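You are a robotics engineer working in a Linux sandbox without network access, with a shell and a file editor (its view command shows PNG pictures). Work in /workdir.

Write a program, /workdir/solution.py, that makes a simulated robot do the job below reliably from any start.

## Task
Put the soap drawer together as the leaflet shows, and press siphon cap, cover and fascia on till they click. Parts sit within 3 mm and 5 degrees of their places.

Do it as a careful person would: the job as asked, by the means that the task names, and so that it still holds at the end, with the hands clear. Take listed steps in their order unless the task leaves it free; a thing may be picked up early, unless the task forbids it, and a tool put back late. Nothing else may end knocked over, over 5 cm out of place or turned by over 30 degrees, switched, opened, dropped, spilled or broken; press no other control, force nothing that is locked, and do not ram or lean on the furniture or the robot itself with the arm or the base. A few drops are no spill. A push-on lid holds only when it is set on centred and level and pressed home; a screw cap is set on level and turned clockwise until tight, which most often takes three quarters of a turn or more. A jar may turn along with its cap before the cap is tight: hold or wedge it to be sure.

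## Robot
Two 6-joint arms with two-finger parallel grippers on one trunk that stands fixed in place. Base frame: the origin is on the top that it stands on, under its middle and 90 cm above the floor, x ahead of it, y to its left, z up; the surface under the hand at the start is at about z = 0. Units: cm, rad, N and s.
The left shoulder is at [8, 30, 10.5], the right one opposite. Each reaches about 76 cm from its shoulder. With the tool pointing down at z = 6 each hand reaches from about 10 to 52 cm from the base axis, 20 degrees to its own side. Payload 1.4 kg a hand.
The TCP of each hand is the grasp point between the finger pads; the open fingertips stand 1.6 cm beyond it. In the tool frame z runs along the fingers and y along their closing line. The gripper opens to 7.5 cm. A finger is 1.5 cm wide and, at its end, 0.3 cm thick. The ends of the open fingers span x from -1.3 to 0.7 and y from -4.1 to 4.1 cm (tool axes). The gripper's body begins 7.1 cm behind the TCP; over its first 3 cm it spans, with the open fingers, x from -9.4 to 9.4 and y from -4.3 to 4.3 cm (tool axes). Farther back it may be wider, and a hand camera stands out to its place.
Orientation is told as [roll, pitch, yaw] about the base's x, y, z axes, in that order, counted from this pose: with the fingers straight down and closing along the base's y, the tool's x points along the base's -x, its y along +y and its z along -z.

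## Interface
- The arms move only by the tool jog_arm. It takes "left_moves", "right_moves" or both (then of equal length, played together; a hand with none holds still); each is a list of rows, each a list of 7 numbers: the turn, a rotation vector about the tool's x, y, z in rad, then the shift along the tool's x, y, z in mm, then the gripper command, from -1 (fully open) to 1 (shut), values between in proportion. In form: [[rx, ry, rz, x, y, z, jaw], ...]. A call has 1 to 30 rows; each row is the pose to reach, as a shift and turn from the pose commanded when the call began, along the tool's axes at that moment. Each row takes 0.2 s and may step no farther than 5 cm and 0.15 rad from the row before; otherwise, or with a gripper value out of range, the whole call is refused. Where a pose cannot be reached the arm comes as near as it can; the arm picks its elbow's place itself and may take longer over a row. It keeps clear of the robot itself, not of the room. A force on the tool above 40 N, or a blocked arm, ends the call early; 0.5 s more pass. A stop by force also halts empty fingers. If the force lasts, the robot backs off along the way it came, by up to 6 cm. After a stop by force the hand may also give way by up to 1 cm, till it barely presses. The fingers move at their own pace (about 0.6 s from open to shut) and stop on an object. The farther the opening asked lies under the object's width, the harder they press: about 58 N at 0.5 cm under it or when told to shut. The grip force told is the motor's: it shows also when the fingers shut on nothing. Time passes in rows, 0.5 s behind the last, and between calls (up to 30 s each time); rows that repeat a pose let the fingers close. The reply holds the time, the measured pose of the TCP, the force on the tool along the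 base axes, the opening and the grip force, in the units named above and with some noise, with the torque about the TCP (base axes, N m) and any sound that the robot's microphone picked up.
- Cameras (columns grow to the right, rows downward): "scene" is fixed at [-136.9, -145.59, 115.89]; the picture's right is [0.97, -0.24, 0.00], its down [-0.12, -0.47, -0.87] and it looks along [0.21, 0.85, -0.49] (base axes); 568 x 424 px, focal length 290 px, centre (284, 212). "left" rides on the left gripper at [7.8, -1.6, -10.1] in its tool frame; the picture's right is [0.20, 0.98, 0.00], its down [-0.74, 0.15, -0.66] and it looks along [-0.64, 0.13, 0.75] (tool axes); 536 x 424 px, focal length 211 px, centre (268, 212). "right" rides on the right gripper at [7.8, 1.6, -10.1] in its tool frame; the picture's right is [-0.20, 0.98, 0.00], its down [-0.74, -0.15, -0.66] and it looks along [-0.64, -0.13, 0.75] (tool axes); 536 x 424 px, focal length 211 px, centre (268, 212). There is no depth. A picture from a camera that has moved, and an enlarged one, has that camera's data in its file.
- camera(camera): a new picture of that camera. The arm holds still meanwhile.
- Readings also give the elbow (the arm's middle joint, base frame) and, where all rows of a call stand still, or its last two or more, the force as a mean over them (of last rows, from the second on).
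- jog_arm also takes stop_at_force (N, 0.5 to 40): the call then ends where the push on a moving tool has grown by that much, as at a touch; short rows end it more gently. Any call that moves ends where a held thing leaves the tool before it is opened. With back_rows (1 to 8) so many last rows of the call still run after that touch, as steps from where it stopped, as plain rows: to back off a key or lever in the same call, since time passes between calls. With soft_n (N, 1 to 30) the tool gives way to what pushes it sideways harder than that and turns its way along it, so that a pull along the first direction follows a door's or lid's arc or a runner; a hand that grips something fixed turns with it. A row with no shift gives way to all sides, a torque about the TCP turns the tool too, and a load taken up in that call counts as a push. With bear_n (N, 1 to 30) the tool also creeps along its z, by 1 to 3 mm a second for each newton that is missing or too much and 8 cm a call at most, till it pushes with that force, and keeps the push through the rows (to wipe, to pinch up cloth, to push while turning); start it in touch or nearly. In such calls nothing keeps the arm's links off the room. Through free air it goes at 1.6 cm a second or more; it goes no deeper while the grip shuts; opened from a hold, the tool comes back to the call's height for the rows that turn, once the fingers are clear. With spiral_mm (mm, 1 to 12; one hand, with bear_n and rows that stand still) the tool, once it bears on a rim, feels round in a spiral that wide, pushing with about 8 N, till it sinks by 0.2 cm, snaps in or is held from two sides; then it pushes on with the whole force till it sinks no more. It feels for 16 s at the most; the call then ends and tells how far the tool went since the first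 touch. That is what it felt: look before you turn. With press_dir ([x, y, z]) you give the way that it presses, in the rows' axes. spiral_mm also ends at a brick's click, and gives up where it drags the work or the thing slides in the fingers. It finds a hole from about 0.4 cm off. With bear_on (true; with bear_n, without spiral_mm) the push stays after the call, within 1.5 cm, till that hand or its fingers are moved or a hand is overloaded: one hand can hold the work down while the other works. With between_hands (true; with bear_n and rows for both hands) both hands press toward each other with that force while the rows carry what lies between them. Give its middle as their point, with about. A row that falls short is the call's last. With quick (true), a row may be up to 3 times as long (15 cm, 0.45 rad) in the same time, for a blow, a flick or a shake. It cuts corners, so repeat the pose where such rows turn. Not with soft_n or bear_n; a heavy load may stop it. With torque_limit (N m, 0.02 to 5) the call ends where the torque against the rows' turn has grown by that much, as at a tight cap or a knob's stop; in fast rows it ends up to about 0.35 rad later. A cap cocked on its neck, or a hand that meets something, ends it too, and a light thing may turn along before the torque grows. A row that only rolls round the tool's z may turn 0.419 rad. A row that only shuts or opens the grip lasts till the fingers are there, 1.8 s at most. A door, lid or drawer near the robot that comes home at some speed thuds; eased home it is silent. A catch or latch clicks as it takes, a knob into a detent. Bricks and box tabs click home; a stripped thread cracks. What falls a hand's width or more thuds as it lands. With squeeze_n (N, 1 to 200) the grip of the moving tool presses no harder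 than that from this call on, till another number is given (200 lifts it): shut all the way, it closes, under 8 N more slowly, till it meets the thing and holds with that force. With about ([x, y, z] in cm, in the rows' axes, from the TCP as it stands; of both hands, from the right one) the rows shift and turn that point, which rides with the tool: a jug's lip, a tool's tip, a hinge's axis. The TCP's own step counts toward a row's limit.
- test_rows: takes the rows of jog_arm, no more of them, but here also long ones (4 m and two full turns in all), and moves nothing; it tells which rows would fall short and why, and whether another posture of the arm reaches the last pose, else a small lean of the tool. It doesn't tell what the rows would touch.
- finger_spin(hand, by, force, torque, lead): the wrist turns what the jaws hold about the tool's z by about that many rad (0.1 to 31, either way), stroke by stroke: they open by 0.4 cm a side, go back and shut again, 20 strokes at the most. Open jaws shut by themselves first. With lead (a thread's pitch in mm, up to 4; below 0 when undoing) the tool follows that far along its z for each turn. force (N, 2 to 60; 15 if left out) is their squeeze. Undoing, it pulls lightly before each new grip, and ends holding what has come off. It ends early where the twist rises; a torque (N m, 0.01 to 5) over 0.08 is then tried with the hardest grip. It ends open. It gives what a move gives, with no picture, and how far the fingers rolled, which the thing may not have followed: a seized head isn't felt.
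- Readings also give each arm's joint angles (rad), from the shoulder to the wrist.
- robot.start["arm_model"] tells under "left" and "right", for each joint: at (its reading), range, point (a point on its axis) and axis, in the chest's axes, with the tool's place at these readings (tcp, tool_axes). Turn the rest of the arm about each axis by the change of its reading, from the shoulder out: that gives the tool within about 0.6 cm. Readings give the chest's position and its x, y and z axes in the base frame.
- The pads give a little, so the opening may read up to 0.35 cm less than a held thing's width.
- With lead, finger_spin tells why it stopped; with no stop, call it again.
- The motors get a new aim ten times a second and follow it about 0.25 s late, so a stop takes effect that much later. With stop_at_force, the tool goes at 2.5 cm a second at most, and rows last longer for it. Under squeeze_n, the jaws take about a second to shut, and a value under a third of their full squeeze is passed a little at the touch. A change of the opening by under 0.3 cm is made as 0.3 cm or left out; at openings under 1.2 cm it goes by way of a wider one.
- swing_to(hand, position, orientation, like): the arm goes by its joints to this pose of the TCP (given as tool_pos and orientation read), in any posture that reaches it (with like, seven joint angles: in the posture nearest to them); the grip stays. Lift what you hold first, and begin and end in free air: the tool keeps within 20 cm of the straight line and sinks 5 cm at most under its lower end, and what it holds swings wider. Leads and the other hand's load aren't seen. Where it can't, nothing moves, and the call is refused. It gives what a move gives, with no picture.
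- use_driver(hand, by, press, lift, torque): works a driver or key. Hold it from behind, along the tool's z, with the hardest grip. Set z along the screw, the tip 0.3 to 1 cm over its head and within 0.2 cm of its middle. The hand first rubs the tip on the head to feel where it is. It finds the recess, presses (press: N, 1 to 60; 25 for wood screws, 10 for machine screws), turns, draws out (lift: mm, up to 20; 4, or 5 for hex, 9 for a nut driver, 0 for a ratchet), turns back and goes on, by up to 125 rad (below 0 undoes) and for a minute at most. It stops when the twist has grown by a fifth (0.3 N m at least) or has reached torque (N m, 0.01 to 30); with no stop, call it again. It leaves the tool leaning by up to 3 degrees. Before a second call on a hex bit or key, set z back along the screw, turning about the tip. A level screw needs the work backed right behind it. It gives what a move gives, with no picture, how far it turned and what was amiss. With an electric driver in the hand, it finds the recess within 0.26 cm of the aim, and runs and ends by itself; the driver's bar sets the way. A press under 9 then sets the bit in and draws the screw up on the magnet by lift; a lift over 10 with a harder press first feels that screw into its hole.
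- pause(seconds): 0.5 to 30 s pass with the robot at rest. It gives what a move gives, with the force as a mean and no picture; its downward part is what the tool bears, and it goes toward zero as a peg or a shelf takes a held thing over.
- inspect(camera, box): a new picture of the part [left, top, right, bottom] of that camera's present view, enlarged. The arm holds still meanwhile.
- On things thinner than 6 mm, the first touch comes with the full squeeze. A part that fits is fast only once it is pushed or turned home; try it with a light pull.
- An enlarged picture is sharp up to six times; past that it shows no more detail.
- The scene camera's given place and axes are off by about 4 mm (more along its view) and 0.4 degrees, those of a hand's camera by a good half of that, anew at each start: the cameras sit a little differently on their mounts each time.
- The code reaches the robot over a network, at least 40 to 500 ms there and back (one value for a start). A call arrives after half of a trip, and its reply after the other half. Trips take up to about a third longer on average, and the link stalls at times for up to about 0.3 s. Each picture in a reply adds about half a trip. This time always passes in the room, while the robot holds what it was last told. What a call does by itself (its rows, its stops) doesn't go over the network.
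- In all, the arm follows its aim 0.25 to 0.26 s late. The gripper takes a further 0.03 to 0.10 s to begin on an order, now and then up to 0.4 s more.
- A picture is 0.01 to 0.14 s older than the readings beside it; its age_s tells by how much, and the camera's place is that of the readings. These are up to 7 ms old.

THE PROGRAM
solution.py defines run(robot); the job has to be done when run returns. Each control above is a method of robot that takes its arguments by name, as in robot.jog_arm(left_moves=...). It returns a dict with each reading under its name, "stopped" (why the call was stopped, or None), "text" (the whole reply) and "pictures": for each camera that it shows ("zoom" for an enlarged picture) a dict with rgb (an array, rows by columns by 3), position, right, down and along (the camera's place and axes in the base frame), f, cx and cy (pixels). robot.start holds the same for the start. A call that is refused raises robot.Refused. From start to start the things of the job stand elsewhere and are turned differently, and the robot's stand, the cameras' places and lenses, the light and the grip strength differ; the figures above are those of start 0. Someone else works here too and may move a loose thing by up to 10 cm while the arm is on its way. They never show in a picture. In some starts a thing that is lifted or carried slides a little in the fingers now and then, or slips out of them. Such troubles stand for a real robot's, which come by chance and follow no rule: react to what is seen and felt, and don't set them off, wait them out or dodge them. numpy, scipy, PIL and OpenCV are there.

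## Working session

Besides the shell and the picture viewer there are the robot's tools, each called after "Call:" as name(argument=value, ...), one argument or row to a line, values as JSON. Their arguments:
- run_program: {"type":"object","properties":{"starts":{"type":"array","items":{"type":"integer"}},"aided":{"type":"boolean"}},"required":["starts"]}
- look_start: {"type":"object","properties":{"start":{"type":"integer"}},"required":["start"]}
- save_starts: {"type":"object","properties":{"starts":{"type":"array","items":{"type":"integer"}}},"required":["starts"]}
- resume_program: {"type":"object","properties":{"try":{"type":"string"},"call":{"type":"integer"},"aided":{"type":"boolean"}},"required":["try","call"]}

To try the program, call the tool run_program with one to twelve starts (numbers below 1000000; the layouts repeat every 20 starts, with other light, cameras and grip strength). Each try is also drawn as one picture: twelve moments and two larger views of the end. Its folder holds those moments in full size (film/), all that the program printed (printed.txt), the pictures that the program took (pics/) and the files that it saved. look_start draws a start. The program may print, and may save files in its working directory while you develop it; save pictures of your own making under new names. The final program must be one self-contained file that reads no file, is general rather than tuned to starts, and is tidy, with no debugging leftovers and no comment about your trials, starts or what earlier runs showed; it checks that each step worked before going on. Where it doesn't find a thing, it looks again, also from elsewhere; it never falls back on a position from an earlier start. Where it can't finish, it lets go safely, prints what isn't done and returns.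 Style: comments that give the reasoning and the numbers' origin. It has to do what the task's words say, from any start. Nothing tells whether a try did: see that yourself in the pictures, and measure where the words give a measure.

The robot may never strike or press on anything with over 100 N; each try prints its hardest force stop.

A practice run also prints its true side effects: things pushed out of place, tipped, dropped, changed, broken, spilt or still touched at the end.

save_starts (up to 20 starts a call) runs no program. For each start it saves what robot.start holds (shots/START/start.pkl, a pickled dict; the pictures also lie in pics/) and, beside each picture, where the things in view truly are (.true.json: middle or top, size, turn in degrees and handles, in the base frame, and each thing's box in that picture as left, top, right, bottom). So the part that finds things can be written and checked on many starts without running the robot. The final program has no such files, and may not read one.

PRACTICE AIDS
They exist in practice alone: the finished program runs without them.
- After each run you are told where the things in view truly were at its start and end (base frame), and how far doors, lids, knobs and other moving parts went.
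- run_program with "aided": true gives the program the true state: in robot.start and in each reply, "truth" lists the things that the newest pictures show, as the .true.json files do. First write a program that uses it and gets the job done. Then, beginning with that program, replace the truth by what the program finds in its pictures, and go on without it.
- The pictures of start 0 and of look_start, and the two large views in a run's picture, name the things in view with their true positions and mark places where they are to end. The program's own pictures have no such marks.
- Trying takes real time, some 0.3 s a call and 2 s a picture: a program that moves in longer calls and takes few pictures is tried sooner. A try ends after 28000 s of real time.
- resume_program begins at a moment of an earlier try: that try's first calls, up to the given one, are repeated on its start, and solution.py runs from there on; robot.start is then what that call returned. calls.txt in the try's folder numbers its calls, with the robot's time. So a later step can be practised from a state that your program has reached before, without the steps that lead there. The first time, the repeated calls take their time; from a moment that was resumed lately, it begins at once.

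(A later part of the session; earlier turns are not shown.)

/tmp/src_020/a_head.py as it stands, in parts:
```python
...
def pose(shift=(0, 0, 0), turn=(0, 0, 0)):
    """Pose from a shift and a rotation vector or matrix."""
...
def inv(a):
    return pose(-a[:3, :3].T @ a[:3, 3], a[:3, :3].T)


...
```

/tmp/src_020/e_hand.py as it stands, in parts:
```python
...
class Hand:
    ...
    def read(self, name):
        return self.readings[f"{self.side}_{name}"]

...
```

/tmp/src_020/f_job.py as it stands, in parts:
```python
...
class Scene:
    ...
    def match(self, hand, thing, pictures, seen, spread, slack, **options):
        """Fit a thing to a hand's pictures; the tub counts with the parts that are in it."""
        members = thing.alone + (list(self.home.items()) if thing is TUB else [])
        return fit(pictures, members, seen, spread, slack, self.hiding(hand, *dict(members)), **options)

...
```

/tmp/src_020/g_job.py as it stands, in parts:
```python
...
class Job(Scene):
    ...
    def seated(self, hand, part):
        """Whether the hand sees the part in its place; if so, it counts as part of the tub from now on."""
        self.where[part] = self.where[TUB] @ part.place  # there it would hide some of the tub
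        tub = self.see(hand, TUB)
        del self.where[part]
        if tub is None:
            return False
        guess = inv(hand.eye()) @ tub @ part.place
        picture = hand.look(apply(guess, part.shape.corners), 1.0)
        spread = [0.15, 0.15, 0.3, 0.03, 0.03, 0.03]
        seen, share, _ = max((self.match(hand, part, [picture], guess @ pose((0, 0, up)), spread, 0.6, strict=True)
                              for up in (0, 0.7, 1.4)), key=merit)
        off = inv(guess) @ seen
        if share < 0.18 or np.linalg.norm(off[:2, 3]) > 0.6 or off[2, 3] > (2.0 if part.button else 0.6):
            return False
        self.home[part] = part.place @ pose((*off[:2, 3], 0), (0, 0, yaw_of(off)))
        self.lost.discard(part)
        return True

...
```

```bash
cd /workdir && cat src/a_head.py src/b_shape.py src/c_parts.py src/d_vision.py
```

```text
"""Assemble the soap drawer: siphon cap, cover, gate, bleach insert, fascia (the leaflet's order).

The arms' readings are degrees off, and the fits leave about a millimetre of play, so nothing is
placed by dead reckoning. The outlines of known shapes are fitted to the hand cameras' pictures;
the held part and the tub are seen in the same picture, and the hand is steered by their offset.
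Units: cm, rad, N. A pose is a 4 x 4 matrix.
"""
import functools
import itertools

import cv2
import numpy as np
from scipy.optimize import least_squares
from scipy.spatial import ConvexHull
from scipy.spatial.transform import Rotation

# ---------------------------------------------------------------------------------- poses

DOWN = np.diag([-1.0, 1.0, -1.0])  # the tool's axes at orientation [0, 0, 0]


def pose(shift=(0, 0, 0), turn=(0, 0, 0)):
    """Pose from a shift and a rotation vector or matrix."""
    out = np.eye(4)
    turn = np.asarray(turn, float)
    out[:3, :3] = turn if turn.ndim == 2 else cv2.Rodrigues(turn)[0]
    out[:3, 3] = shift
    return out


def inv(a):
    return pose(-a[:3, :3].T @ a[:3, 3], a[:3, :3].T)


def apply(a, points):
    return np.asarray(points, float) @ a[:3, :3].T + a[:3, 3]


def turn_of(a):
    return Rotation.from_matrix(a[:3, :3]).as_rotvec()


def twist(a):
    """Shift and rotation vector of a pose, as six numbers."""
    return np.r_[a[:3, 3], turn_of(a)]


def yaw_of(a):
    return np.arctan2(a[1, 0] - a[0, 1], a[0, 0] + a[1, 1])


def raised(a, height):
    return pose((0, 0, height)) @ a


def unit(v):
    return v / (np.linalg.norm(v, axis=-1, keepdims=True) + 1e-12)


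# ---------------------------------------------------------------------------------- shapes

def box(x0, x1, y0, y1, z0, z1, r=0.0):
    """A convex piece is its corners and the radius by which they are padded (rounded edges)."""
    return np.array(list(itertools.product((x0 + r, x1 - r), (y0 + r, y1 - r), (z0 + r, z1 - r)))), r


def drum(x, y, profile):
    """An upright round piece from (radius, height) pairs."""
    a = np.arange(32) * np.pi / 16
    return np.concatenate([np.c_[x + r * np.cos(a), y + r * np.sin(a), 0 * a + z] for r, z in profile]), 0.0


def ring(x, y, corner, z, r):
    """Corners of a level rectangle, 2x by 2y with rounded corners, for a piece that is padded by r."""
    a = np.linspace(0, np.pi / 2, 5)
    arc = np.c_[x - corner + (corner - r) * np.cos(a), y - corner + (corner - r) * np.sin(a)]
    return np.array([(*(p * s), z) for s in itertools.product((1, -1), repeat=2) for p in arc])


class Shape:
    """A union of convex pieces."""

    def __init__(self, pieces):
        self.pieces = pieces
        planes = [np.unique(ConvexHull(v).equations.round(6), axis=0) - (0, 0, 0, r) for v, r in pieces]
        self.first = np.cumsum([0] + [len(p) for p in planes[:-1]])
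        self.planes = np.concatenate(planes)
        self.low = np.min([v.min(0) - r for v, r in pieces], axis=0)
        self.high = np.max([v.max(0) + r for v, r in pieces], axis=0)
        self.middle = (self.low + self.high) / 2
        self.corners = np.array(list(itertools.product(*zip(self.low, self.high))))

    def gap(self, points):
        """The least distance of the points (own frame) from the shape, erring low; below 0 inside."""
        return np.maximum.reduceat(points @ self.planes[:, :3].T + self.planes[:, 3], self.first, axis=1).min()

    def skin(self):
        """Points along the pieces' edges and diagonals, about 0.7 cm apart."""
        edges = np.concatenate([v[ConvexHull(v).simplices[:, [0, 1, 1, 2, 2, 0]].reshape(-1, 2)] for v, _ in self.pieces])
        points = np.concatenate([np.linspace(a, b, int(np.linalg.norm(b - a) / 0.7) + 2) for a, b in edges])
        return points[np.unique((points / 0.35).round(), axis=0, return_index=True)[1]]

    def entry(self, seen, rays, grow=0.0):
        """How far each ray of a camera goes till it enters each piece; seen: pose in that camera."""
        normals = self.planes[:, :3] @ seen[:3, :3].T
        slope = rays @ normals.T + 1e-12
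        far = (normals @ seen[:3, 3] - self.planes[:, 3] + grow) / slope
        enter = np.maximum.reduceat(np.where(slope < 0, far, -np.inf), self.first, axis=1)
        leave = np.minimum.reduceat(np.where(slope > 0, far, np.inf), self.first, axis=1)
        return np.where((enter < leave) & (leave > 0), enter, np.inf)

    def creases(self):
        """For each piece, its sharp edges: both ends, and the normals of the two faces."""
        out = []
        for v, _ in self.pieces:
            hull = ConvexHull(v)
            normals = hull.equations[:, :3]
            out.append(np.array([(*v[np.delete(hull.simplices[i], k)], normals[i], normals[j])
                                 for (i, k), j in np.ndenumerate(hull.neighbors)
                                 if i < j and normals[i] @ normals[j] < 0.5]).reshape(-1, 4, 3))
        return out

    def outline(self, seen, picture, others=(), inner=False, creased=False):
        """Visible edge points (camera frame), their outward normals in the picture, and which are creases.

        others: (shape, pose in the camera) of what may hide it. inner: also edges that stand before
        other pieces of the same shape. creased: also edges between two faces that are both in view.
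        """
        edges = []  # ends, normal of the plane through the camera, piece, whether a crease
        for k, (corners, r) in enumerate(self.pieces):
            v = apply(seen, corners)
            if v[:, 2].min() < 0.5:
                continue
            a = v[cv2.convexHull((v[:, :2] / v[:, 2:]).astype(np.float32), returnPoints=False)[:, 0]]
            b = np.roll(a, -1, axis=0)
            side = unit(np.cross(a, b))
            side *= -np.sign(side @ v.mean(0))[:, None]
            edges.append(np.c_[a + r * side, b + r * side, side, np.tile((k, 0), (len(a), 1))])
            if creased:
                ends, faces = apply(seen, self.creases[k][:, :2]), self.creases[k][:, 2:] @ seen[:3, :3].T
                a, b = (ends + r * unit(faces.sum(1, keepdims=True))).transpose(1, 0, 2)
                shown = (np.einsum("ijk,ik->ij", faces, unit(a)) < -0.02).all(1)
                edges.append(np.c_[a, b, unit(np.cross(a, b)), np.tile((k, 1), (len(a), 1))][shown])
        edges = np.concatenate(edges) if edges else np.zeros((0, 11))
        # One point every 4 pixels or so.
        marks = np.r_[0, np.cumsum(np.linalg.norm(np.cross(unit(edges[:, :3]), unit(edges[:, 3:6])), axis=1))] * picture.f / 4
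        along = np.arange(0.5, marks[-1])
        index = np.searchsorted(marks, along) - 1
        edges = edges[index]
        points = edges[:, :3] + ((along - marks[index]) / np.diff(marks)[index])[:, None] * (edges[:, 3:6] - edges[:, :3])
        keep = picture.holds(points, 5)
        points, outward, owner, crease = points[keep], edges[keep, 6:9], edges[keep, 9].astype(int), edges[keep, 10] > 0
        far = np.linalg.norm(points, axis=1)
        # A ray just beside a real edge runs on freely; at a seam it meets the next piece at once.
        own = self.entry(seen, unit(points + 0.08 * outward * ~crease[:, None]))
        own[np.arange(len(owner)), owner] = np.inf
        keep = own.min(1, initial=np.inf) > np.where(crease | inner, far + 0.4, 1e6)
        for shape, at in others:
            keep &= shape.entry(at, unit(points), 0.1).min(1, initial=np.inf) > far - 0.15
        return points[keep], unit(outward[keep, :2]), crease[keep]

    def mask(self, seen, picture):
        out = np.zeros(picture.rgb.shape[:2], np.uint8)
        for corners, _ in self.pieces:
            v = apply(seen, corners)
            if v[:, 2].min() > 0.5:
                hull = cv2.convexHull(np.clip(picture.project(v) * 4, -3e4, 3e4).astype(np.int32))
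                cv2.fillConvexPoly(out, hull, 1, shift=2)
        return out > 0


@functools.lru_cache
def fingers(opening, whole=True):
    """The gripper in its tool frame, as measured from its outline; whole=False: the tips only."""
    cuts = [(1.6, -0.42, 0.7, 0.28), (-1.05, -2.66, 0.69, 0.75), (-6.9, -5.9, 1.15, 2.7)]  # z, x from, x to, thickness
    pieces = [(np.array([(x, side * (opening / 2 + y), z) for z, x0, x1, thick in cuts[k:k + 2]
                         for x in (x0, x1) for y in (0, thick)]), 0.0)
              for side in (1, -1) for k in range(1 + whole)]
    return Shape(pieces + [box(-6.0, 1.5, -7.0, 7.0, -9.0, -6.9)] * whole)


# ---------------------------------------------------------------------------------- the kit
# Sizes were measured by fitting these shapes to enlarged pictures from several sides. Each thing's
# frame lies under its middle, on what it stands on; x runs from the drawer's front to its back.

BOARD = 0.9  # height of the project board's top
RIM = 6.4  # the tub's rim and its floor, over the board
FLOOR = 1.3


class Thing:
    """place: its frame in the tub's when it is home; edge: the height over that at which it meets its guides.

    entry: the height at which it first comes close to the tub, if that is sooner.
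    grip: where the middle of the fingertips' end belongs; width: what the fingers hold there.
    button: where a part that clicks is pressed. slab: it is mostly seen edge on, where a shaded face
    may hide its true outline, so the edges between its faces count too.
    """

    def __init__(self, name, colour, pieces, place=(0, 0, 0), edge=0.0, entry=None, grip=(0, 0, 0), width=0.0, button=None, slab=False):
        self.name, self.colour, self.shape, self.slab = name, colour, Shape(pieces), slab
        self.place, self.edge, self.entry = pose(place), edge, entry or edge
        self.grip, self.width, self.button = np.array(grip), width, button
        self.depth = self.shape.high[2] - grip[2]  # of the grip
        self.alone = [(self, np.eye(4))]


def peg(x, y, top):
    return drum(x, y, [(0.41, FLOOR), (0.41, top - 0.15), (0.26, top)])


TUB = Thing("tub", "white", [
    box(-11.2, 11.14, -7.5, 7.5, 0.9, FLOOR, 0.12),  # floor and front ledge
    *(box(-8.81, 11.14, y - 0.15, y + 0.15, 0.9, RIM, 0.12) for y in (-7.35, -2.85, 1.45, 7.35)),
    *(box(x - 0.15, x + 0.15, -7.5, 7.5, 0.9, RIM, 0.12) for x in (-8.66, 10.99)),
    box(2.87, 3.17, -2.85, 1.45, 0.9, RIM, 0.12),  # back wall of the softener cell
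    peg(0.5, -0.7, 4.8), peg(-10.04, 5.0, 4.9), peg(-10.04, -5.0, 4.9)])  # siphon tube, fascia pins
CAP = Thing("siphon cap", "blue", [drum(0, 0, [(0.8, 0), (0.85, 0.05), (0.85, 3.73), (0.74, 3.9)])],
            place=(0.5, -0.7, 1.5), edge=3.3, grip=(0, 0, 2.7), width=1.7, button=(0, 0, 3.9))
COVER = Thing("softener cover", "blue", [
    box(-6, -5, -2.3, 2.3, 0.6, 0.9), box(-0.6, 6, -2.3, 2.3, 0.6, 0.9),  # the plate around its window
    box(-6, 6, 1.3, 2.3, 0.6, 0.9), box(-6, 6, -2.3, -1.3, 0.6, 0.9),
    box(-5.6, 5.6, 1.5, 1.9, 0, 0.7), box(-5.6, 5.6, -1.9, -1.5, 0, 0.7),  # rails
    box(3.15, 3.65, -1.4, 1.4, 0.7, 2.6, 0.15)],  # tab
    place=(-2.82, -0.7, RIM - 0.6), edge=0.6, grip=(3.4, 0, 1.2), width=0.5, button=(0.6, 0, 0.9))
GATE = Thing("liquid gate", "mint", [
    (np.r_[box(-0.25, 0.25, -2.7, 2.7, 0.15, 4.8)[0], box(-0.16, 0.16, -2.61, 2.61, 0, 1)[0]], 0.0),
    box(-0.25, 0.25, -1.28, 1.28, 4.6, 6.75, 0.15)],
    place=(5.12, 4.4, FLOOR), edge=5.1, grip=(0, 0, 5.3), width=0.5, slab=True)
INSERT = Thing("bleach insert", "yellow", [
    (np.r_[ring(3.41, 1.91, 0.38, 0.125, 0.125), ring(3.5, 2.0, 0.38, 4.25, 0.125)], 0.125),
    box(-0.2, 0.2, -1.37, 1.37, 4.2, 6.55, 0.1)],
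    place=(-4.9, -5.1, FLOOR), edge=5.1, grip=(0, 0, 5.1), width=0.4)
FASCIA = Thing("drawer fascia", "black", [box(-1.1, 1.1, -8.5, 8.5, 0, 7.4, 0.3)],
               place=(-10.04, 0, FLOOR), edge=3.6, entry=5.1, grip=(0, 0, 4.0), width=2.2, button=(0, 0, 7.4), slab=True)
PARTS = (CAP, COVER, GATE, INSERT, FASCIA)


# ---------------------------------------------------------------------------------- pictures

def ramp(value, low, high):
    return np.clip((value - low) / (high - low), 0, 1)


def balance(data):
    """Gains that give the green board one colour, whatever the light and the camera; None if it isn't in view."""
    picture = Picture(data)
    board = picture.rgb[picture.cue("green") > 0.7]
    return (62, 80, 64) / np.median(board, axis=0) if len(board) > 8000 else None


class Picture:
    def __init__(self, data, gains=None):
        self.rgb = cv2.GaussianBlur(np.float32(data["rgb"] * (1 if gains is None else gains)), (0, 0), 0.7)
        self.f = data["f"]
        self.centre = np.array([data["cx"], data["cy"]]) - 0.5  # pixel indices name pixel centres
        self.size = np.array(self.rgb.shape[1::-1])
        self.cues = {}

    def project(self, points):
        return self.centre + self.f * points[..., :2] / np.maximum(points[..., 2:], 1e-3)

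    def ray(self, pixel):
        return unit(np.r_[(np.asarray(pixel) - self.centre) / self.f, 1])

    def holds(self, points, margin=0):
        at = self.project(points)
        return ((at > margin) & (at < self.size - 1 - margin)).all(-1)

    def cue(self, colour):
        """From 0 to 1: how well each pixel has that colour. Ratios of channels hardly change with the light."""
        if colour not in self.cues:
            r, g, b = np.log(cv2.GaussianBlur(self.rgb, (0, 0), 0.8) + 8).transpose(2, 0, 1)
            green = np.minimum(g - r, g - b + 0.06)
            if colour == "blue":
                out = ramp(b - r, 0.35, 0.75) * ramp(b - g, 0.0, 0.2)
            elif colour == "yellow":
                out = ramp(g - b, 0.4, 0.85) * ramp(r - g, -0.12, 0.0)
            elif colour == "green":
                out = ramp(green, 0.05, 0.15) * ramp(b - g, 0.1, 0.0)
            elif colour == "mint":  # the board's hue, but about twice as bright
                out = ramp(green, 0.03, 0.12) * ramp(b - g, 0.1, 0.0) * (0.4 + 0.6 * ramp(g, 4.5, 5.15))
            else:  # black
                out = ramp(g - (r + b) / 2, 0.16, 0.06) * ramp(r - b, 0.3, 0.15) * ramp(g, 5.1, 4.6) * ramp(b - r, 0.6, 0.4)
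            self.cues[colour] = out.astype(np.float32)
        return self.cues[colour]

    def edges(self, at, normals, crease, reach, colour, strict):
        """Along each normal, the three clearest edges of a thing of that colour: how far off, and how clear."""
        steps = np.arange(-reach - 2, reach + 2.01, 0.5)
        line = at[:, None] + steps[None, :, None] * normals[:, None]
        across = normals[:, None, ::-1] * (1, -1)

        def sample(image):
            return sum(cv2.remap(image, (line + k * across).astype(np.float32), None, cv2.INTER_CUBIC,
                                 borderMode=cv2.BORDER_REPLICATE) for k in (-1.5, 0, 1.5)) / 3

        rgb = sample(self.rgb)
        drop = rgb[:, 3:-5] - rgb[:, 5:-3]
        if colour == "white":  # the rim is brighter than what lies behind it
            sharp = drop.mean(2)
            clear = ramp(sharp, 1.5, 12)
        else:
            sharp = np.linalg.norm(drop, axis=2)
            cue = sample(self.cue(colour))
            inside, outside = cue[:, :-8], cue[:, 8:]
            likely = np.where(crease[:, None], 0.7 * ramp(np.maximum(inside, outside), 0.5, 0.9), ramp(inside - outside, 0.03, 0.35))
            clear = likely * ramp(sharp, 1.5, 8)
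            if not strict:  # a face loses its colour in deep shade or where it mirrors other things
                clear = np.maximum(clear, 0.45 * ramp(sharp, 5, 20))
        before, here, after = sharp[:, :-2], sharp[:, 1:-1], sharp[:, 2:]
        clear = clear[:, 1:-1] * ((here > before) & (here >= after))
        peak = steps[5:-5] + np.clip((before - after) / (4 * np.minimum(before - 2 * here + after, -1e-6)), -0.3, 0.3)
        best = np.argsort(-clear * np.abs(here) ** 0.3, axis=1)[:, :3]
        return np.take_along_axis(peak, best, 1), np.take_along_axis(clear, best, 1)


def fit(pictures, members, seen, spread, slack, others=(), about=None, strict=False):
    """Fit the edges of a rigid group, [(thing, its pose in the group)], to pictures from one camera pose.

    seen: first guess of the group's pose in the camera, good to about slack cm. It is believed within
    spread, six deviations along and about the group's axes, at about or at its middle. strict: edges of
    another colour don't count at all, as needed where several guesses compete close beside the tub's rims.
    Returns the pose, the share of the edges that are met in the picture, and the number of such points.
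    """
    shape = members[0][0].shape
    middle = pose(shape.middle if about is None else about)
    prior = now = seen @ middle
    belief = 1 / np.square(spread)
    scatter = np.minimum(spread, slack / 2 / np.repeat([1, np.linalg.norm(shape.high - shape.middle)], 3))
    dice = np.random.default_rng(0)
    for level, tries in ((1.0, 60), (0.4, 30), (0.15, 8), (0.0, 1), (0.0, 1)):
        found = []
        placed = {thing: now @ inv(middle) @ at for thing, at in members}
        for picture, thing in itertools.product(pictures, placed):
            hiding = [*others, *((other.shape, at) for other, at in placed.items() if other is not thing)]
            points, normals, crease = thing.shape.outline(placed[thing], picture, hiding, thing is TUB, thing.slab)
            if len(points):
                reach = np.ceil(np.clip(level * slack * picture.f / np.median(points[:, 2]), 2.5, 50))
                slope = picture.f * np.c_[normals, -(points[:, :2] * normals).sum(1) / points[:, 2]] / points[:, 2:] @ now[:3, :3]
                found.append(np.c_[slope, np.cross(apply(inv(now), points), slope), np.full(len(points), reach),
                                   np.hstack(picture.edges(picture.project(points), normals, crease, reach, thing.colour, strict))])
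        if not found:
            return seen, 0.0, 0
        slope, reach, offsets, clear = np.split(np.concatenate(found), [6, 7, 10], axis=1)
        pull = twist(inv(now) @ prior)
        # Edges run close beside each other, so several starts settle side by side and the best is kept.
        steps = level * scatter * dice.normal(size=(tries, 6)) * (np.arange(tries) > 1)[:, None]
        tolerance = np.where(np.arange(tries) % 10, 0.1, 0.3)[:, None, None] * reach
        for narrow in (1, 1, 0.8, 0.6, 0.45, 0.3, 0.2):
            miss = offsets - (steps @ slope.T)[..., None]
            like = clear / (1 + (miss / np.maximum(narrow * tolerance, 0.7)) ** 2)
            # Neighbouring points err alike, so each counts as good to only 1.5 pixels.
            weight, aim = like.max(2) / 1.5 ** 2, offsets[np.arange(len(slope)), like.argmax(2)]
            steps = np.linalg.solve(weight[:, None] * slope.T @ slope + np.diag(belief),
                                    (weight * aim @ slope + belief * pull)[..., None])[..., 0]
        miss = offsets - (steps @ slope.T)[..., None]
        best = np.argmax((clear / (1 + (miss / 1.5) ** 2)).max(2).sum(1) - (belief * (steps - pull) ** 2).sum(1))
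        now = now @ pose(steps[best, :3], steps[best, 3:])
    # A shape that has slid along its long edges still lies on most of them, so the share is taken for
    # the direction in the picture that is held worst.
    near = np.maximum(1.2, 0.035 * np.linalg.norm(slope[:, :3], axis=1, keepdims=True))  # the shapes are good to 0.35 mm
    hit = ((np.abs(miss[best]) < near) & (clear > 0.2)).any(1)
    hold = unit((slope[:, :3] @ now[:3, :3].T)[:, :2])
    share = np.linalg.eigvals(np.linalg.solve(hold.T @ hold + np.eye(2), hold[hit].T @ hold[hit])).real.min()
    return now @ inv(middle), share, int(hit.sum())


def merit(found):
    """Of a fit's result: the more, the better."""
    return found[1] * found[2]


def upright(at):
    return pose((at[0, 3], at[1, 3], BOARD), (0, 0, yaw_of(at)))


def tub_guesses(picture, eye, tilts):
    """Likely poses of the tub in the camera: the pattern of its rims, matched in the rims' plane."""
    cell, cells, inner = 0.3, 200, 88
    pattern = np.zeros((4, inner, inner), np.float32)  # brightness falls toward +y, -y, +x, -x

    def index(value):
        return int(round(value / cell + inner / 2))

    for k, y in ((0, 7.5), (0, 1.6), (0, -2.7), (0, -7.2), (1, 7.2), (1, 1.3), (1, -3.0), (1, -7.5)):
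        pattern[k, index(-8.8):index(11.1), index(y)] = 1
    for k, x, y0, y1 in ((2, 11.1, -7.5, 7.5), (2, -8.5, -7.5, 7.5), (2, 3.2, -2.7, 1.3), (3, 10.8, -7.5, 7.5), (3, 2.9, -2.7, 1.3)):
        pattern[k, index(x), index(y0):index(y1)] = 1
    grey = np.log(picture.rgb.min(2) + 20)
    lens = np.array([[picture.f, 0, picture.centre[0]], [0, picture.f, picture.centre[1]], [0, 0, 1]])
    grid = np.array([[cell, 0, -cells * cell / 2], [0, cell, -cells * cell / 2], [0, 0, 1]])
    ahead = eye[:2, 3] + 16 * unit(eye[:2, 2])  # the middle of what the camera sees of the board
    guesses = []
    for a, b, yaw in itertools.product(tilts, tilts, np.radians(np.arange(-51, 52, 3))):
        plane = inv(pose(eye[:3, 3], pose(turn=(a, b, 0))[:3, :3] @ eye[:3, :3])) @ pose((*ahead, BOARD + RIM), (0, 0, yaw))
        flat = cv2.warpPerspective(grey, lens @ plane[:3, [1, 0, 3]] @ grid, (cells, cells),
                                   flags=cv2.INTER_LINEAR | cv2.WARP_INVERSE_MAP, borderMode=cv2.BORDER_REPLICATE)
        dx, dy = np.gradient(flat)
        match = sum(cv2.matchTemplate(cv2.dilate(np.clip(slope, 0, 0.12), np.ones((1, 3) if k < 2 else (3, 1))),
                                      pattern[k], cv2.TM_CCORR) for k, slope in enumerate((-dy, dy, -dx, dx)))
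        best = np.array(np.unravel_index(match.argmax(), match.shape))
        guesses.append((match.max(), plane @ pose((*((best + (inner - cells) / 2) * cell), -RIM))))
    return [seen for _, seen in sorted(guesses, key=lambda g: -g[0])[:4]]


def part_guesses(picture, eye, part, others):
    """Likely poses of a part in the camera: its silhouette, laid over each patch of its colour."""
    shape = part.shape
    free = ~cv2.dilate(np.uint8(np.any([s.mask(at, picture) for s, at in others], axis=0)), np.ones((5, 5))).astype(bool)
    patches = cv2.morphologyEx(np.uint8((picture.cue(part.colour) > 0.7) & free), cv2.MORPH_OPEN, np.ones((2, 2)))
    count, labels, stats, centres = cv2.connectedComponentsWithStats(cv2.dilate(patches, np.ones((3, 3))))

    def on_board(pixel):
        ray = eye[:3, :3] @ picture.ray(pixel)
        return eye[:2, 3] + ray[:2] * (BOARD + shape.middle[2] - eye[2, 3]) / min(ray[2], -0.05)

    guesses = []
    for k in range(1, count):
        aim = on_board(centres[k])
        if stats[k, 4] < 60 or not 12 < aim[0] < 52 or np.linalg.norm(aim - eye[:2, 3]) > 36:
            continue
        patch = (labels == k) & (patches > 0)
        for yaw in [0] if part is CAP else np.radians(np.arange(-81, 91, 9)):
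            at = pose((*aim, BOARD), (0, 0, yaw))
            for _ in range(4):
                seen = inv(eye) @ at
                mask = shape.mask(seen, picture) & free
                moments = cv2.moments(np.uint8(mask), True)
                if not 0.3 < moments["m00"] / stats[k, 4] < 5:
                    break
                at[:2, 3] += aim - on_board(np.array([moments["m10"], moments["m01"]]) / moments["m00"])
            else:
                guesses.append(((mask & patch).sum() / (mask | patch).sum(), seen))
    return [seen for overlap, seen in sorted(guesses, key=lambda g: -g[0])[:4] if overlap > 0.35]
```

```bash
cd /workdir && cat src/e_hand.py src/f_job.py; cat build.sh; cat tools/seattest.py
```

```text
# ---------------------------------------------------------------------------------- the arms

OPEN = 7.5
JOINTS = [0, 1, 3, 4, 5, 6]  # the third of the seven readings is no joint


class Trouble(Exception):
    """A step did not work out."""


class Moved(Trouble):
    """The tub is no longer where it was seen."""


class Hand:
    """One arm. Its poses are in the board's true frame: the readings, corrected by joint offsets."""

    def __init__(self, robot, side, readings):
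        self.robot, self.side, self.readings = robot, side, readings
        model = robot.start["arm_model"][side]
        chest = pose(robot.start["chest position"], np.transpose(robot.start["chest axes"]))
        self.zero = np.array(model["at"])[JOINTS]
        self.limits = np.array(model["range"])[JOINTS]
        self.points = apply(chest, np.array(model["point"])[JOINTS])
        self.axes = unit(np.array(model["axis"])[JOINTS] @ chest[:3, :3].T)
        self.home = chest @ pose(model["tcp"], Rotation.from_matrix(np.transpose(model["tool_axes"])).as_matrix())
        camera = robot.start["pictures"][side]
        axes = Rotation.from_matrix(np.transpose([camera[k] for k in ("right", "down", "along")])).as_matrix()
        self.mount = inv(self.read_pose()) @ pose(camera["position"], axes)  # the camera in the tool's frame
        self.gains = balance(camera)
        self.offsets = np.zeros(6)
        self.jaw = -1.0
        self.part = None  # what it holds
        self.taken = self.held = None  # that part's pose in the tool's frame: as gripped, and as last seen
        self.snaps = 0  # clicks heard

    # -- kinematics

    def read(self, name):
        return self.readings[f"{self.side}_{name}"]

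    def read_pose(self):
        return pose(self.read("tool_pos"), Rotation.from_euler("xyz", self.read("orientation")).as_matrix() @ DOWN)

    def joints(self):
        return np.array(self.read("joint angles"))[JOINTS]

    def forward(self, joints, slope=False):
        chain, axes, points = np.eye(4), [], []
        for axis, point, angle in zip(self.axes, self.points, joints - self.zero):
            axes.append(chain[:3, :3] @ axis)
            points.append(chain[:3, :3] @ point + chain[:3, 3])
            link = pose(turn=axis * angle)
            link[:3, 3] = point - link[:3, :3] @ point
            chain = chain @ link
        tool = chain @ self.home
        return (tool, np.c_[np.cross(axes, tool[:3, 3] - points), axes].T) if slope else tool

    def azimuth(self, point):
        return np.arctan2(*(point[:2] - self.points[0, :2])[::-1])

    def solve(self, target, joints=None):
        """Joint readings that put the tool at target, and the least room (rad) left to a joint's end."""
        if joints is None:  # elbow up, tool down, facing the target
            joints = np.array([self.azimuth(target[:3, 3]) * self.axes[0, 2], 0.4, 1.4, 1.3, 1.57, 0.0])
        scale = np.array([1, 1, 1, 20, 20, 20])  # a turn counts as a shift at 20 cm
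        for _ in range(30):
            tool, slope = self.forward(joints + self.offsets, True)
            miss = scale * np.r_[target[:3, 3] - tool[:3, 3], turn_of(target @ inv(tool))]
            if np.abs(miss).max() < 0.003:
                joints[5] = (joints[5] + np.pi) % (2 * np.pi) - np.pi
                return joints, np.minimum(joints - self.limits[:, 0], self.limits[:, 1] - joints).min()
            slope = scale[:, None] * slope
            step = np.linalg.solve(slope.T @ slope + 0.3 * np.eye(6), slope.T @ miss)
            joints = joints + step * min(1, 0.5 / np.abs(step).max())
        return joints, -1.0

    def leaned(self, target, joints=None):
        """Like solve; but where the wrist can't point down that high, the tool leans outward."""
        azimuth = self.azimuth(target[:3, 3])
        for lean in np.arange(0, 1.0, 0.04):
            turn = pose(turn=(lean * np.sin(azimuth), -lean * np.cos(azimuth), 0))[:3, :3]
            found, room = self.solve(pose(target[:3, 3], turn @ target[:3, :3]), None if joints is None else joints.copy())
            if room > -1 and self.limits[3, 1] - found[3] > 0.04:
                return np.clip(found, self.limits[:, 0] + 0.03, self.limits[:, 1] - 0.03)
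        raise Trouble(f"the {self.side} hand can't reach {target[:3, 3].round()}")

    def tool(self, joints=None, read=None):
        """The tool's true pose. The read pose is finer than the joint readings, so it is kept as the base."""
        joints, read = (self.joints(), self.read_pose()) if joints is None else (joints, read)
        return self.forward(joints + self.offsets) @ inv(self.forward(joints)) @ read

    def eye(self):
        return self.tool() @ self.mount

    def gripper(self):
        """The gripper's shape and its pose in the camera."""
        return fingers(round(self.read("opening"), 1)), inv(self.mount)

    # -- moving

    def call(self, control, **arguments):
        try:
            reply = getattr(self.robot, control)(**arguments)
        except self.robot.Refused as refusal:
            raise Trouble(f"{control} was refused: {refusal}") from None
        self.snaps += "snap" in str(reply.get("heard"))
        return reply

    def jog(self, rows, **options):
        reply = self.call("jog_arm", **{f"{self.side}_moves": [[float(v) for v in row] for row in rows]}, **options)
        self.readings.update(reply)
        if self.part and ("left the tool" in (reply["stopped"] or "") or self.read("opening") < 0.4 * self.part.width):
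            part, self.part = self.part, None
            raise Trouble(f"the {part.name} slipped out of the {self.side} hand")
        return reply

    def follow(self, steps, **options):
        """Go through a list of joint readings, and let the arm settle at the last."""
        before = self.read_pose()
        steps = [self.forward(joints) for joints in steps]
        steps.append(steps[-1])
        for first in range(0, len(steps), 30):
            rows = [inv(before) @ step for step in steps[first:first + 30]]
            reply = self.jog([[*turn_of(row), *row[:3, 3] * 10, self.jaw] for row in rows], **options)
            if reply["stopped"]:
                break
            before = before @ rows[-1]
        return reply

    def line(self, targets, pace=2.0):
        """Joint readings along straight lines through the targets, at most pace cm apart."""
        steps = [self.joints()]
        here = self.tool()
        for target in targets:
            start, end = steps[-1], self.leaned(target)
            count = max(np.linalg.norm(target[:3, 3] - here[:3, 3]) / pace, np.abs(end - start)[[0, 4, 5]].sum() / 0.11,
                        np.linalg.norm(turn_of(inv(here) @ self.forward(end + self.offsets))) / 0.11)
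            for share in np.linspace(0, 1, int(count) + 2)[1:-1]:
                # The turn follows the joints, so that the wrist goes round the way it can.
                joints = start + share * (end - start)
                point = here[:3, 3] + share * (target[:3, 3] - here[:3, 3])
                steps.append(self.leaned(pose(point, self.forward(joints + self.offsets)[:3, :3]), joints))
            steps.append(end)
            here = self.forward(end + self.offsets)
        return steps[1:]

    def move(self, *targets, pace=2.0, **options):
        return self.follow(self.line(targets, pace), **options)

    def grip(self, opening):
        self.jaw = float(np.clip(1 - 2 * opening / OPEN, -1, 1))
        return self.jog([[0, 0, 0, 0, 0, 0, self.jaw]] * 2)

    # -- seeing

    def look(self, points=None, margin=0.0):
        """A picture; enlarged so that it just holds these points (camera frame) and margin cm more."""
        if points is not None:
            camera = self.robot.start["pictures"][self.side]
            size = np.array(camera["rgb"].shape[1::-1])
            depth = np.maximum(points[:, 2:], 2)
            at = (camera["cx"], camera["cy"]) + camera["f"] * points[:, :2] / depth
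            low = np.clip((at - margin * camera["f"] / depth).min(0), 0, size)
            high = np.clip((at + margin * camera["f"] / depth).max(0), 0, size)
            span = np.ceil(size * max(((high - low) / size).max(), 1 / 5.9))  # sharp up to six times
            if span[0] < 0.9 * size[0]:
                corner = np.clip((low + high - span) // 2, 0, size - span)
                reply = self.call("inspect", camera=self.side, box=[int(v) for v in (*corner, *(corner + span))])
                return Picture(reply["pictures"]["zoom"], self.gains)
        data = self.call("camera", camera=self.side)["pictures"][self.side]
        if self.gains is None:
            self.gains = balance(data)
        return Picture(data, self.gains)

    def find_fingertips(self):
        """The camera sits a few millimetres off on its mount; the fingertips in its picture tell by how much."""
        tips, seen = Thing("fingertips", "black", fingers(self.read("opening"), whole=False).pieces), inv(self.mount)
        picture = self.look(apply(seen, [(0.7, y, z) for y in (-4.2, 4.2) for z in (0, 1.6)]), 0.8)
        seen, share, _ = fit([picture], tips.alone, seen, [0.5] * 3 + [1e-4] * 3, 0.6)
        if share > 0.35:  # a third of this outline is where the shape is cut off, and can't be met
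            self.mount = inv(seen)
        return share > 0.35

    def calibrate(self, groups):
        """Joint offsets under which the tub stands level, and still within each group of views.

        A view is (joint readings, read tool pose, the tub's pose in the camera). Returns the worst miss.
        """
        def misses(x):
            self.offsets = x[:6]
            errors = [twist(inv(pose((*at[:2], BOARD), (0, 0, at[2]))) @ self.tool(joints, read) @ self.mount @ seen)
                      for at, views in zip(x[6:].reshape(-1, 3), groups) for joints, read, seen in views]
            # Views agree to about 0.06 cm and 0.004 rad; the offsets are a few degrees.
            return np.r_[(np.array(errors) / ([0.06] * 3 + [0.004] * 3)).ravel(), x[:6] / 0.03]

        tubs = [self.tool(*views[0][:2]) @ self.mount @ views[0][2] for views in groups]
        result = least_squares(misses, np.r_[self.offsets, np.ravel([(*t[:2, 3], yaw_of(t)) for t in tubs])], x_scale="jac")
        return np.abs(misses(result.x)[:-6]).max()


# ---------------------------------------------------------------------------------- the scene

# How well a pose is known before a picture is fitted: deviations along and about the thing's axes.
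RESTING = [2.0, 2.0, 0.15, 0.015, 0.015, 0.3]  # a part on the board; calibration leaves about a degree
LEVEL = [2.0, 2.0, 0.4, 0.025, 0.025, 0.3]  # the tub's outline tells more than the calibration does
UNSURE = [3.0, 3.0, 2.0, 0.08, 0.08, 0.3]  # the same before calibration
TRAVEL = 14.0  # at this height the fingertips pass 3 cm over the finished drawer
CELL = 0.3  # of the map of bare board
GROUND = np.stack(np.mgrid[0:60:CELL, -50:70:CELL, BOARD:BOARD + 1], axis=-1)[:, :, 0]


def pointing(point, yaw=0.0, pitch=0.0):
    """Tool pose: fingers down, turned by yaw; a pitch below 0 points them away from the camera."""
    return pose(point, Rotation.from_euler("yz", (pitch, yaw)).as_matrix() @ DOWN)


def apart(a, b):
    """The level distance between two poses."""
    return np.linalg.norm((a - b)[:2, 3])


class Scene:
    """What is known of where things are, and the looking that it takes."""

    def __init__(self, robot):
        readings = dict(robot.start)
        self.hands = [Hand(robot, side, readings) for side in ("left", "right")]
        self.where = {}  # last seen poses of the tub and the loose parts
        self.home = {}  # poses, in the tub, of the parts that are in place
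        self.lost = set(PARTS)  # what has to be looked for
        self.bare = np.zeros(GROUND.shape[:2], bool)

    def things(self, *skip):
        inside = {part: self.where[TUB] @ at for part, at in self.home.items()} if TUB in self.where else {}
        return {thing: at for thing, at in {**self.where, **inside}.items() if thing not in skip}

    def room(self, points, *skip):
        """The least gap between these points and the known things."""
        return min((thing.shape.gap(apply(inv(at), points)) for thing, at in self.things(*skip).items()), default=np.inf)

    # -- finding a thing from where a hand stands

    def hiding(self, hand, *skip):
        """(shape, pose in the hand's camera) of all that may hide something."""
        others = [hand.gripper()] + [(thing.shape, inv(hand.eye()) @ at) for thing, at in self.things(*skip).items()]
        if hand.part and hand.part not in skip:
            others.append((hand.part.shape, inv(hand.mount) @ hand.held))
        return others

    def shown(self, hand, thing):
        """The share of a thing that nothing hides from the hand's camera."""
        points = apply(inv(hand.eye()) @ self.where[thing], thing.shape.skin)
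        free = np.min([shape.entry(at, unit(points)).min(1) for shape, at in self.hiding(hand, thing)], axis=0)
        return np.mean(free > np.linalg.norm(points, axis=1))

    def match(self, hand, thing, pictures, seen, spread, slack, **options):
        """Fit a thing to a hand's pictures; the tub counts with the parts that are in it."""
        members = thing.alone + (list(self.home.items()) if thing is TUB else [])
        return fit(pictures, members, seen, spread, slack, self.hiding(hand, *dict(members)), **options)

    def note(self, thing, at):
        self.where[thing] = upright(at)
        self.lost.discard(thing)
        return at

    def track(self, hand, thing, spread, pictures=None):
        """The thing's pose, if it is about where it was; else None."""
        eye = hand.eye()
        guess = inv(eye) @ self.where[thing]
        pictures = pictures or [hand.look(apply(guess, thing.shape.corners), 1.2)]
        best = (guess, 0, 0)
        for slack in (0.7, 2.0):  # the two hands' frames differ by about a centimetre
            best = max(best, self.match(hand, thing, pictures, guess, spread, slack), key=merit)
            if best[1] > 0.7:
                break
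        # Deep shade can hide two edges in three; a fit that is one lane of the tub off can meet nearly half.
        if best[1] < (0.25 if apart(eye @ best[0], self.where[thing]) < 0.4 else 0.55) or best[2] < 40:
            return None
        return self.note(thing, eye @ best[0])

    def search(self, hand, thing, spread, picture=None):
        """The thing's pose, if it is anywhere in view; else None."""
        picture, eye = picture or hand.look(), hand.eye()
        if thing is TUB:
            guesses = tub_guesses(picture, eye, np.radians([-6, -3, 0, 3, 6]) if spread is UNSURE else [0])
        else:
            guesses = part_guesses(picture, eye, thing, self.hiding(hand, thing))
        fits = [self.match(hand, thing, [picture], seen, spread, 1.0) for seen in guesses]
        for seen, share, count in sorted(fits, key=merit, reverse=True)[:2]:
            least = 0.3 if thing in self.where and apart(eye @ seen, self.where[thing]) < 1.5 else 0.55
            if share > least - 0.1:
                picture = hand.look(apply(seen, thing.shape.corners), 0.8)
                seen, share, count = self.match(hand, thing, [picture], seen, spread, 0.5)
                whole = len(thing.shape.outline(seen, picture, inner=thing is TUB)[0])
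                if share > least and count > max(60, 0.3 * whole):
                    return self.note(thing, eye @ seen)
        self.lost.add(thing)
        return None

    def see(self, hand, thing, spread=None, pictures=None):
        spread = spread or (LEVEL if thing is TUB else RESTING)
        at = self.track(hand, thing, spread, pictures) if thing in self.where else None
        return self.search(hand, thing, spread) if at is None else at

    # -- getting about with an empty hand

    def travel(self, hand, target):
        """Up, across and down; the other hand gets out of the way first."""
        self.make_way(hand)
        self.cross(hand, target)

    def cross(self, hand, target):
        here = hand.tool()
        top = max(TRAVEL, min(here[2, 3], target[2, 3]))
        way = [raised(at, top - at[2, 3]) for at in (here, target) if at[2, 3] < top - 0.5 and apart(here, target) > 1]
        if hand.move(*way, target, pace=3.0)["stopped"]:
            raise Trouble(f"the {hand.side} hand met something on its way")

    def make_way(self, hand=None):
        """All hands but this one wait before their shoulders, 26 cm or more to the side of the tub."""
        for other in self.hands:
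            shoulder, tub = other.points[0, 1], self.where.get(TUB, np.eye(4))[1, 3]
            rest = pointing((26, max(shoulder, tub + 26 * np.sign(shoulder), key=abs), 15.5))
            if other is not hand and np.linalg.norm((other.tool() - rest)[:3, 3]) > 3:
                self.cross(other, rest)

    # -- looking around

    def lookouts(self, hand):
        """Poses from which a hand overlooks its side of the board."""
        inward = -np.sign(hand.points[0, 1])
        for azimuth, yaw in ((0.7, 0.2), (0.0, 0.0), (0.7, 0.9), (-0.6, -0.3), (1.0, 0.5), (0.2, 1.2), (0.2, -1.0)):
            point = hand.points[0, :2] + 21 * np.array([np.cos(azimuth), inward * np.sin(azimuth)])
            yield pointing((*point, 16.5), inward * yaw)

    def tub_views(self, hand):
        """Poses from which a hand sees the tub, in postures that differ as much as the arm allows."""
        inward = -np.sign(hand.points[0, 1])
        for near, far in (((33, 0.0, 14), (42, 1.0, 16)), ((30, 1.5, 15), (44, 0.5, 14)),
                          ((24, 1.2, 14), (39, 1.5, 14)), ((36, 0.8, 13), (31, 1.05, 16))):
            towards = self.where[TUB][:2, 3] - hand.points[0, :2]
            reach, yaw, height = far if np.linalg.norm(towards) > 40 else near
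            towards = unit(towards - 5 * np.array([np.cos(yaw), inward * np.sin(yaw)]))
            # The leaflet stands right behind the tub, so the hand goes no farther than the tub's middle.
            reach = min(reach, (self.where[TUB][0, 3] + 2 - hand.points[0, 0]) / towards[0])
            yield pointing((*(hand.points[0, :2] + reach * towards), height), inward * yaw)

    def calibrate(self, hand):
        """Find the tub, and look at it from several postures."""
        tips = hand.find_fingertips()
        for lookout in itertools.chain(self.tub_views(hand) if TUB in self.where else (), self.lookouts(hand)):
            self.travel(hand, lookout)
            tips = tips or hand.find_fingertips()
            tub = self.search(hand, TUB, UNSURE)
            if tub is not None:
                break
        else:
            raise Trouble("the tub is nowhere to be seen")
        groups = [[]]
        for turn in range(10):
            if tub is not None:
                view = (hand.joints(), hand.read_pose(), inv(hand.eye()) @ tub)
                groups[-1].append(view)
                if hand.calibrate(groups) > 8 and len(groups[-1]) > 1:  # the tub has been moved meanwhile
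                    groups.append([groups[-1].pop()])
                    hand.calibrate(groups)
                self.where[TUB] = upright(hand.eye() @ view[2])
            if sum(len(views) - 1 for views in groups) >= 4:
                break
            self.travel(hand, list(self.tub_views(hand))[turn % 4])
            tub = self.see(hand, TUB, UNSURE)

    def overviews(self):
        """Go from lookout to lookout; at each, note the bare board and yield the hand and its picture."""
        for lookouts in zip(*map(self.lookouts, self.hands)):
            for hand, lookout in zip(self.hands, lookouts):
                self.travel(hand, lookout)
                picture, points = hand.look(), apply(inv(hand.eye()), GROUND)
                green = cv2.remap(picture.cue("green"), np.float32(picture.project(points)), None, cv2.INTER_LINEAR) > 0.3
                # Views agree to about a centimetre, so 1.5 cm around anything else does not count as bare.
                self.bare |= cv2.erode(np.uint8(green & (np.linalg.norm(points, axis=2) < 45)),
                                       cv2.getStructuringElement(cv2.MORPH_ELLIPSE, (11, 11))) > 0
                yield hand, picture

    def survey(self, things):
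        """Look around until these things are found."""
        for hand, picture in self.overviews():
            for thing in things:
                if thing in self.lost:
                    self.search(hand, thing, LEVEL if thing is TUB else RESTING, picture)
            if self.lost.isdisjoint(things):
                return

    def spots(self, part):
        """Poses on bare board, well clear of the other things, where the part can be set down."""
        bare = self.bare.copy()
        if part in self.where:  # what the part hides now will be bare then
            own = apply(inv(self.where[part]), GROUND)[..., :2]
            bare |= ((own > part.shape.low[:2] - 3) & (own < part.shape.high[:2] + 3)).all(2)
        foot = np.mgrid[part.shape.low[0]:part.shape.high[0]:CELL, part.shape.low[1]:part.shape.high[1]:CELL, 0:1].reshape(3, -1).T
        tub = self.where[TUB]
        for x, y, turn in itertools.product(np.arange(14, tub[0, 3] + 4, 2), np.arange(-24, 54, 2), (0, -0.4, 0.4, -0.8, 0.8)):
            at = pose((x, y, BOARD), (0, 0, turn))
            cells = ((apply(at, foot) - GROUND[0, 0]) / CELL).round().astype(int)
            if bare[cells[:, 0], cells[:, 1]].all():
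                gap = self.room(apply(at, part.shape.skin), part)
                if gap > 2.2:
                    yield at, gap

#!/bin/bash
# usage: build.sh [experiment.py] ; final: build.sh final
cd /workdir
if [ "$1" = final ]; then cat src/[a-z]_*.py > solution.py
else cat src/[a-z]_*.py $1 tools/dev_tail.py > solution.py; fi
python3 -m py_compile solution.py
import sys,os; sys.path.insert(0,'/workdir/tools')
from v import *
from multiprocessing import Pool
def one(run):
    start,L,pics=load(run); out=[]; done=set()
    for e in fits(L):
        if list(e[5])==[0.15,0.15,0.3,0.03,0.03,0.03] and e[1][0] not in done and len([o for o in out if o[2]==e[2]])<3:
            i=e[1][0]; done.add(i); p=pic(L,pics,i); part=THINGS[e[2]]
            rs=[fit([p],mem(e),e[4]@pose((0,0,u)),e[5],0.6,oth(e),strict=True) for u in (0,0.7,1.4)]
            ln=fit([p],mem(e),e[4],e[5],0.3,oth(e))
            tr=truth(pics,i,part.name); tb=truth(pics,i,'tub')
            there=tr is not None and np.linalg.norm(np.subtract(tr[0],tb[0])[:2]-apply(part.place,part.shape.middle)[:2])<1
            out.append((run,i,part.name,there,[(round(float(r[1]),2),r[2],round(float((inv(e[4])@r[0])[2,3]),1)) for r in rs],(round(float(ln[1]),2),ln[2]),None if tr is None else tr[0][2]))
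    return out
if __name__=='__main__':
    runs=[r for r in sorted(os.listdir('/workdir/runs')) if r>=sys.argv[1] and os.path.exists(f'/workdir/runs/{r}/log.pkl')]
    res=sum(Pool(2).map(one,runs),[])
    for p in PARTS:
        R=[r for r in res if r[2]==p.name]; ok=[r for r in R if r[3]]
        best=[max(r[4],key=lambda f:f[0]) for r in ok]
        print(p.name,len(ok),'best share',np.percentile([b[0] for b in best],[0,10,50]),'n',np.percentile([b[1] for b in best],[0,10,50]),'dz',np.percentile([b[2] for b in best],[0,10,50,90,100]))
        for r,b in zip(ok,best):
            if b[0]<0.3 or b[2]>0.45: print('    ',r[0],r[1],r[4:])
        for r in R:
            if not r[3]: print('  ABSENT',r[0],r[1],r[4:])
```

```bash
cd /workdir && python3 - <<'E'
p='src/g_job.py'; s=open(p).read()
old='''        seen, share, _ = max((self.match(hand, part, [picture], guess @ pose((0, 0, up)), spread, 0.6, strict=True)
                              for up in (0, 0.7, 1.4)), key=merit)
        off = inv(guess) @ seen
'''
new='''        fits = [self.match(hand, part, [picture], guess @ pose((0, 0, up)), spread, 0.6, strict=True) for up in (0, 0.7, 1.4)]
        # Upright edges fit at any height, so a higher fit counts only where it is clearly the better one.
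        off, share = max(((inv(guess) @ seen, share) for seen, share, _ in fits), key=lambda found: found[1] - 0.1 * abs(found[0][2, 3]))
'''
assert old in s
open(p,'w').write(s.replace(old,new))
E
./build.sh && cat tools/dev_tail.py | head -80; ls runs | tail -5
```

```text
# ======== development only ========
import pickle as _pk, traceback as _tb
_LOG=[]
np.set_printoptions(precision=2,suppress=True,linewidth=170)
class _Spy:
    def __init__(s,r): s._r=r; s.start=r.start; s.Refused=r.Refused; s.n=0; s.truth=r.start.get('truth'); s.last=r.start
    def __getattr__(s,name):
        f=getattr(s._r,name)
        def g(**k):
            r=f(**k); s.n+=1
            if 'truth' in r and r['truth']: s.truth=r['truth']
            if 'left_tool_pos' in r: s.last=r
            for c,p in r.get('pictures',{}).items():
                p['id']=s.n
                _LOG.append(('pic',s.n,k.get('camera'),{a:(b if a!='rgb' else cv2.imencode('.jpg',b,[1,97,cv2.IMWRITE_JPEG_SAMPLING_FACTOR,cv2.IMWRITE_JPEG_SAMPLING_FACTOR_444])[1]) for a,b in p.items()},{a:b for a,b in s.last.items() if a.startswith(('left_','right_'))},r.get('truth')))
            if name not in ('camera','inspect'):
                extra=[l for l in r['text'].split('\n') if not l.startswith(('left_','right_','time_s','chest','left joints','right joints','truth'))]
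                _LOG.append(('call',s.n,name,k,{a:b for a,b in r.items() if a not in('pictures','truth')}))
                if extra: dbg('  !',name,{a:b for a,b in k.items() if 'moves' not in a},' | '.join(extra)[:400])
            return r
        return g
_SPY=[None]
_DBG=[]
def dbg(*a): _DBG.append(f'[{_SPY[0].n}] '+' '.join(str(x) for x in a))
_P0=Picture.__init__
def _pinit(s,d,g=None):
    _P0(s,d,g); s.id=d.get('id'); _LOG.append(('gain',s.id,g))
Picture.__init__=_pinit
_fit=fit
def _nm(sh): return next((t.name for t in (TUB,*PARTS) if t.shape is sh),None) or sh.pieces
def fit(pictures,members,seen,spread,slack,others=(),about=None,strict=False):
    out=_fit(pictures,members,seen,spread,slack,others,about,strict); prior=strict
    shape=members[0][0].shape; name=members[0][0].name
    _LOG.append(('fit',[p.id for p in pictures],name,[(_nm(t.shape),a) for t,a in members],seen,spread,slack,[(_nm(o),a) for o,a in others],prior,out,None,about))
    d=twist(inv(seen@pose(shape.middle))@out[0]@pose(shape.middle))
    dbg('    fit',name,[p.id for p in pictures],f'f={pictures[-1].f:.0f} slack {slack} share {out[1]:.2f} n {out[2]} moved mm',10*d[:3],'deg',np.degrees(d[3:]))
    return out
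_look=Hand.look
def _lk(s,*a,**k):
    p=_look(s,*a,**k); _LOG.append(('eye',p.id,s.eye(),s.mount.copy(),s.offsets.copy())); return p
Hand.look=_lk
def true(thing):
    for t in _SPY[0].truth or ():
        if thing.name in t['name']: return f"{t['centre']} y{(t['yaw']+90+180)%360-180:.0f} t{t['tilt']}"
def _wrap(name,after):
    f=getattr(Job,name)
    def g(s,*a,**k):
        pre=[h.taken for h in s.hands]
        out=f(s,*a,**k); after(s,out,pre,*a); return out
    setattr(Job,name,g)
_ST=dict(slid=0,lower=0,stage=0)
def _a(s,out,pre,hand):
    slid=hand.taken is not pre[s.hands.index(hand)]; _ST['slid']+=slid
    if slid: dbg('SLID',hand.part.name,twist(inv(pre[s.hands.index(hand)]@pose(hand.part.grip))@hand.taken@pose(hand.part.grip)),'true',true(hand.part),'est',apply(hand.tool()@hand.held,hand.part.shape.middle))
_wrap('feel',_a)
_wrap('offset',lambda s,o,pre,hand,*a: dbg('OFF',hand.part.name,'mm',o[1][:3,3]*10,'deg',np.degrees(turn_of(o[1])),'F',hand.read('contact_force'),'true',true(hand.part),true(TUB)))
_wrap('plan',lambda s,o,pre,part: dbg('PLAN',part.name,o[0].side,twist(o[1]),None if o[2] is None else twist(o[2]),'from',twist(s.where[part])))
_wrap('pick',lambda s,o,pre,hand,part,grasp: dbg('GRIP',part.name,hand.read('opening'),'held vs plan',twist(grasp@hand.held),true(part)))
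_wrap('lower',lambda s,o,pre,hand,*a: (dbg('LOWERED',hand.part.name,round(o,2)),_ST.__setitem__('lower',_ST['lower']+1)))
_wrap('set_down',lambda s,o,pre,*a: _ST.__setitem__('stage',_ST['stage']+1))
_wrap('seated',lambda s,o,pre,hand,part: dbg('SEAT',part.name,o,twist(inv(part.place)@s.home[part]) if o else '',true(part),true(TUB)))
_wrap('calibrate',lambda s,o,pre,h: dbg('CAL',h.side,np.degrees(h.offsets),twist(s.where[TUB])))
_print=print
def print(*a): dbg('PRINT',*a); _print(f'[{_SPY[0].n}]',*a)
_run=run
def run(robot):
    _SPY[0]=_Spy(robot)
    try: _run(_SPY[0]); _print(_ST)
    except Exception: print(_tb.format_exc()[-900:]); dbg(_tb.format_exc())
    finally:
        _pk.dump((robot.start,_LOG),open('log.pkl','wb')); open('dbg.txt','w').write('\n'.join(_DBG)+'\n')
020_start45
020_start46
020_start47
020_start48
020_start50
```

```bash
cd /workdir && ./build.sh final && wc solution.py && grep -n "truth\|dbg\|open(" solution.py; awk 'length>140' solution.py | wc -l
```

```text
 1250  8332 65362 solution.py
0
```

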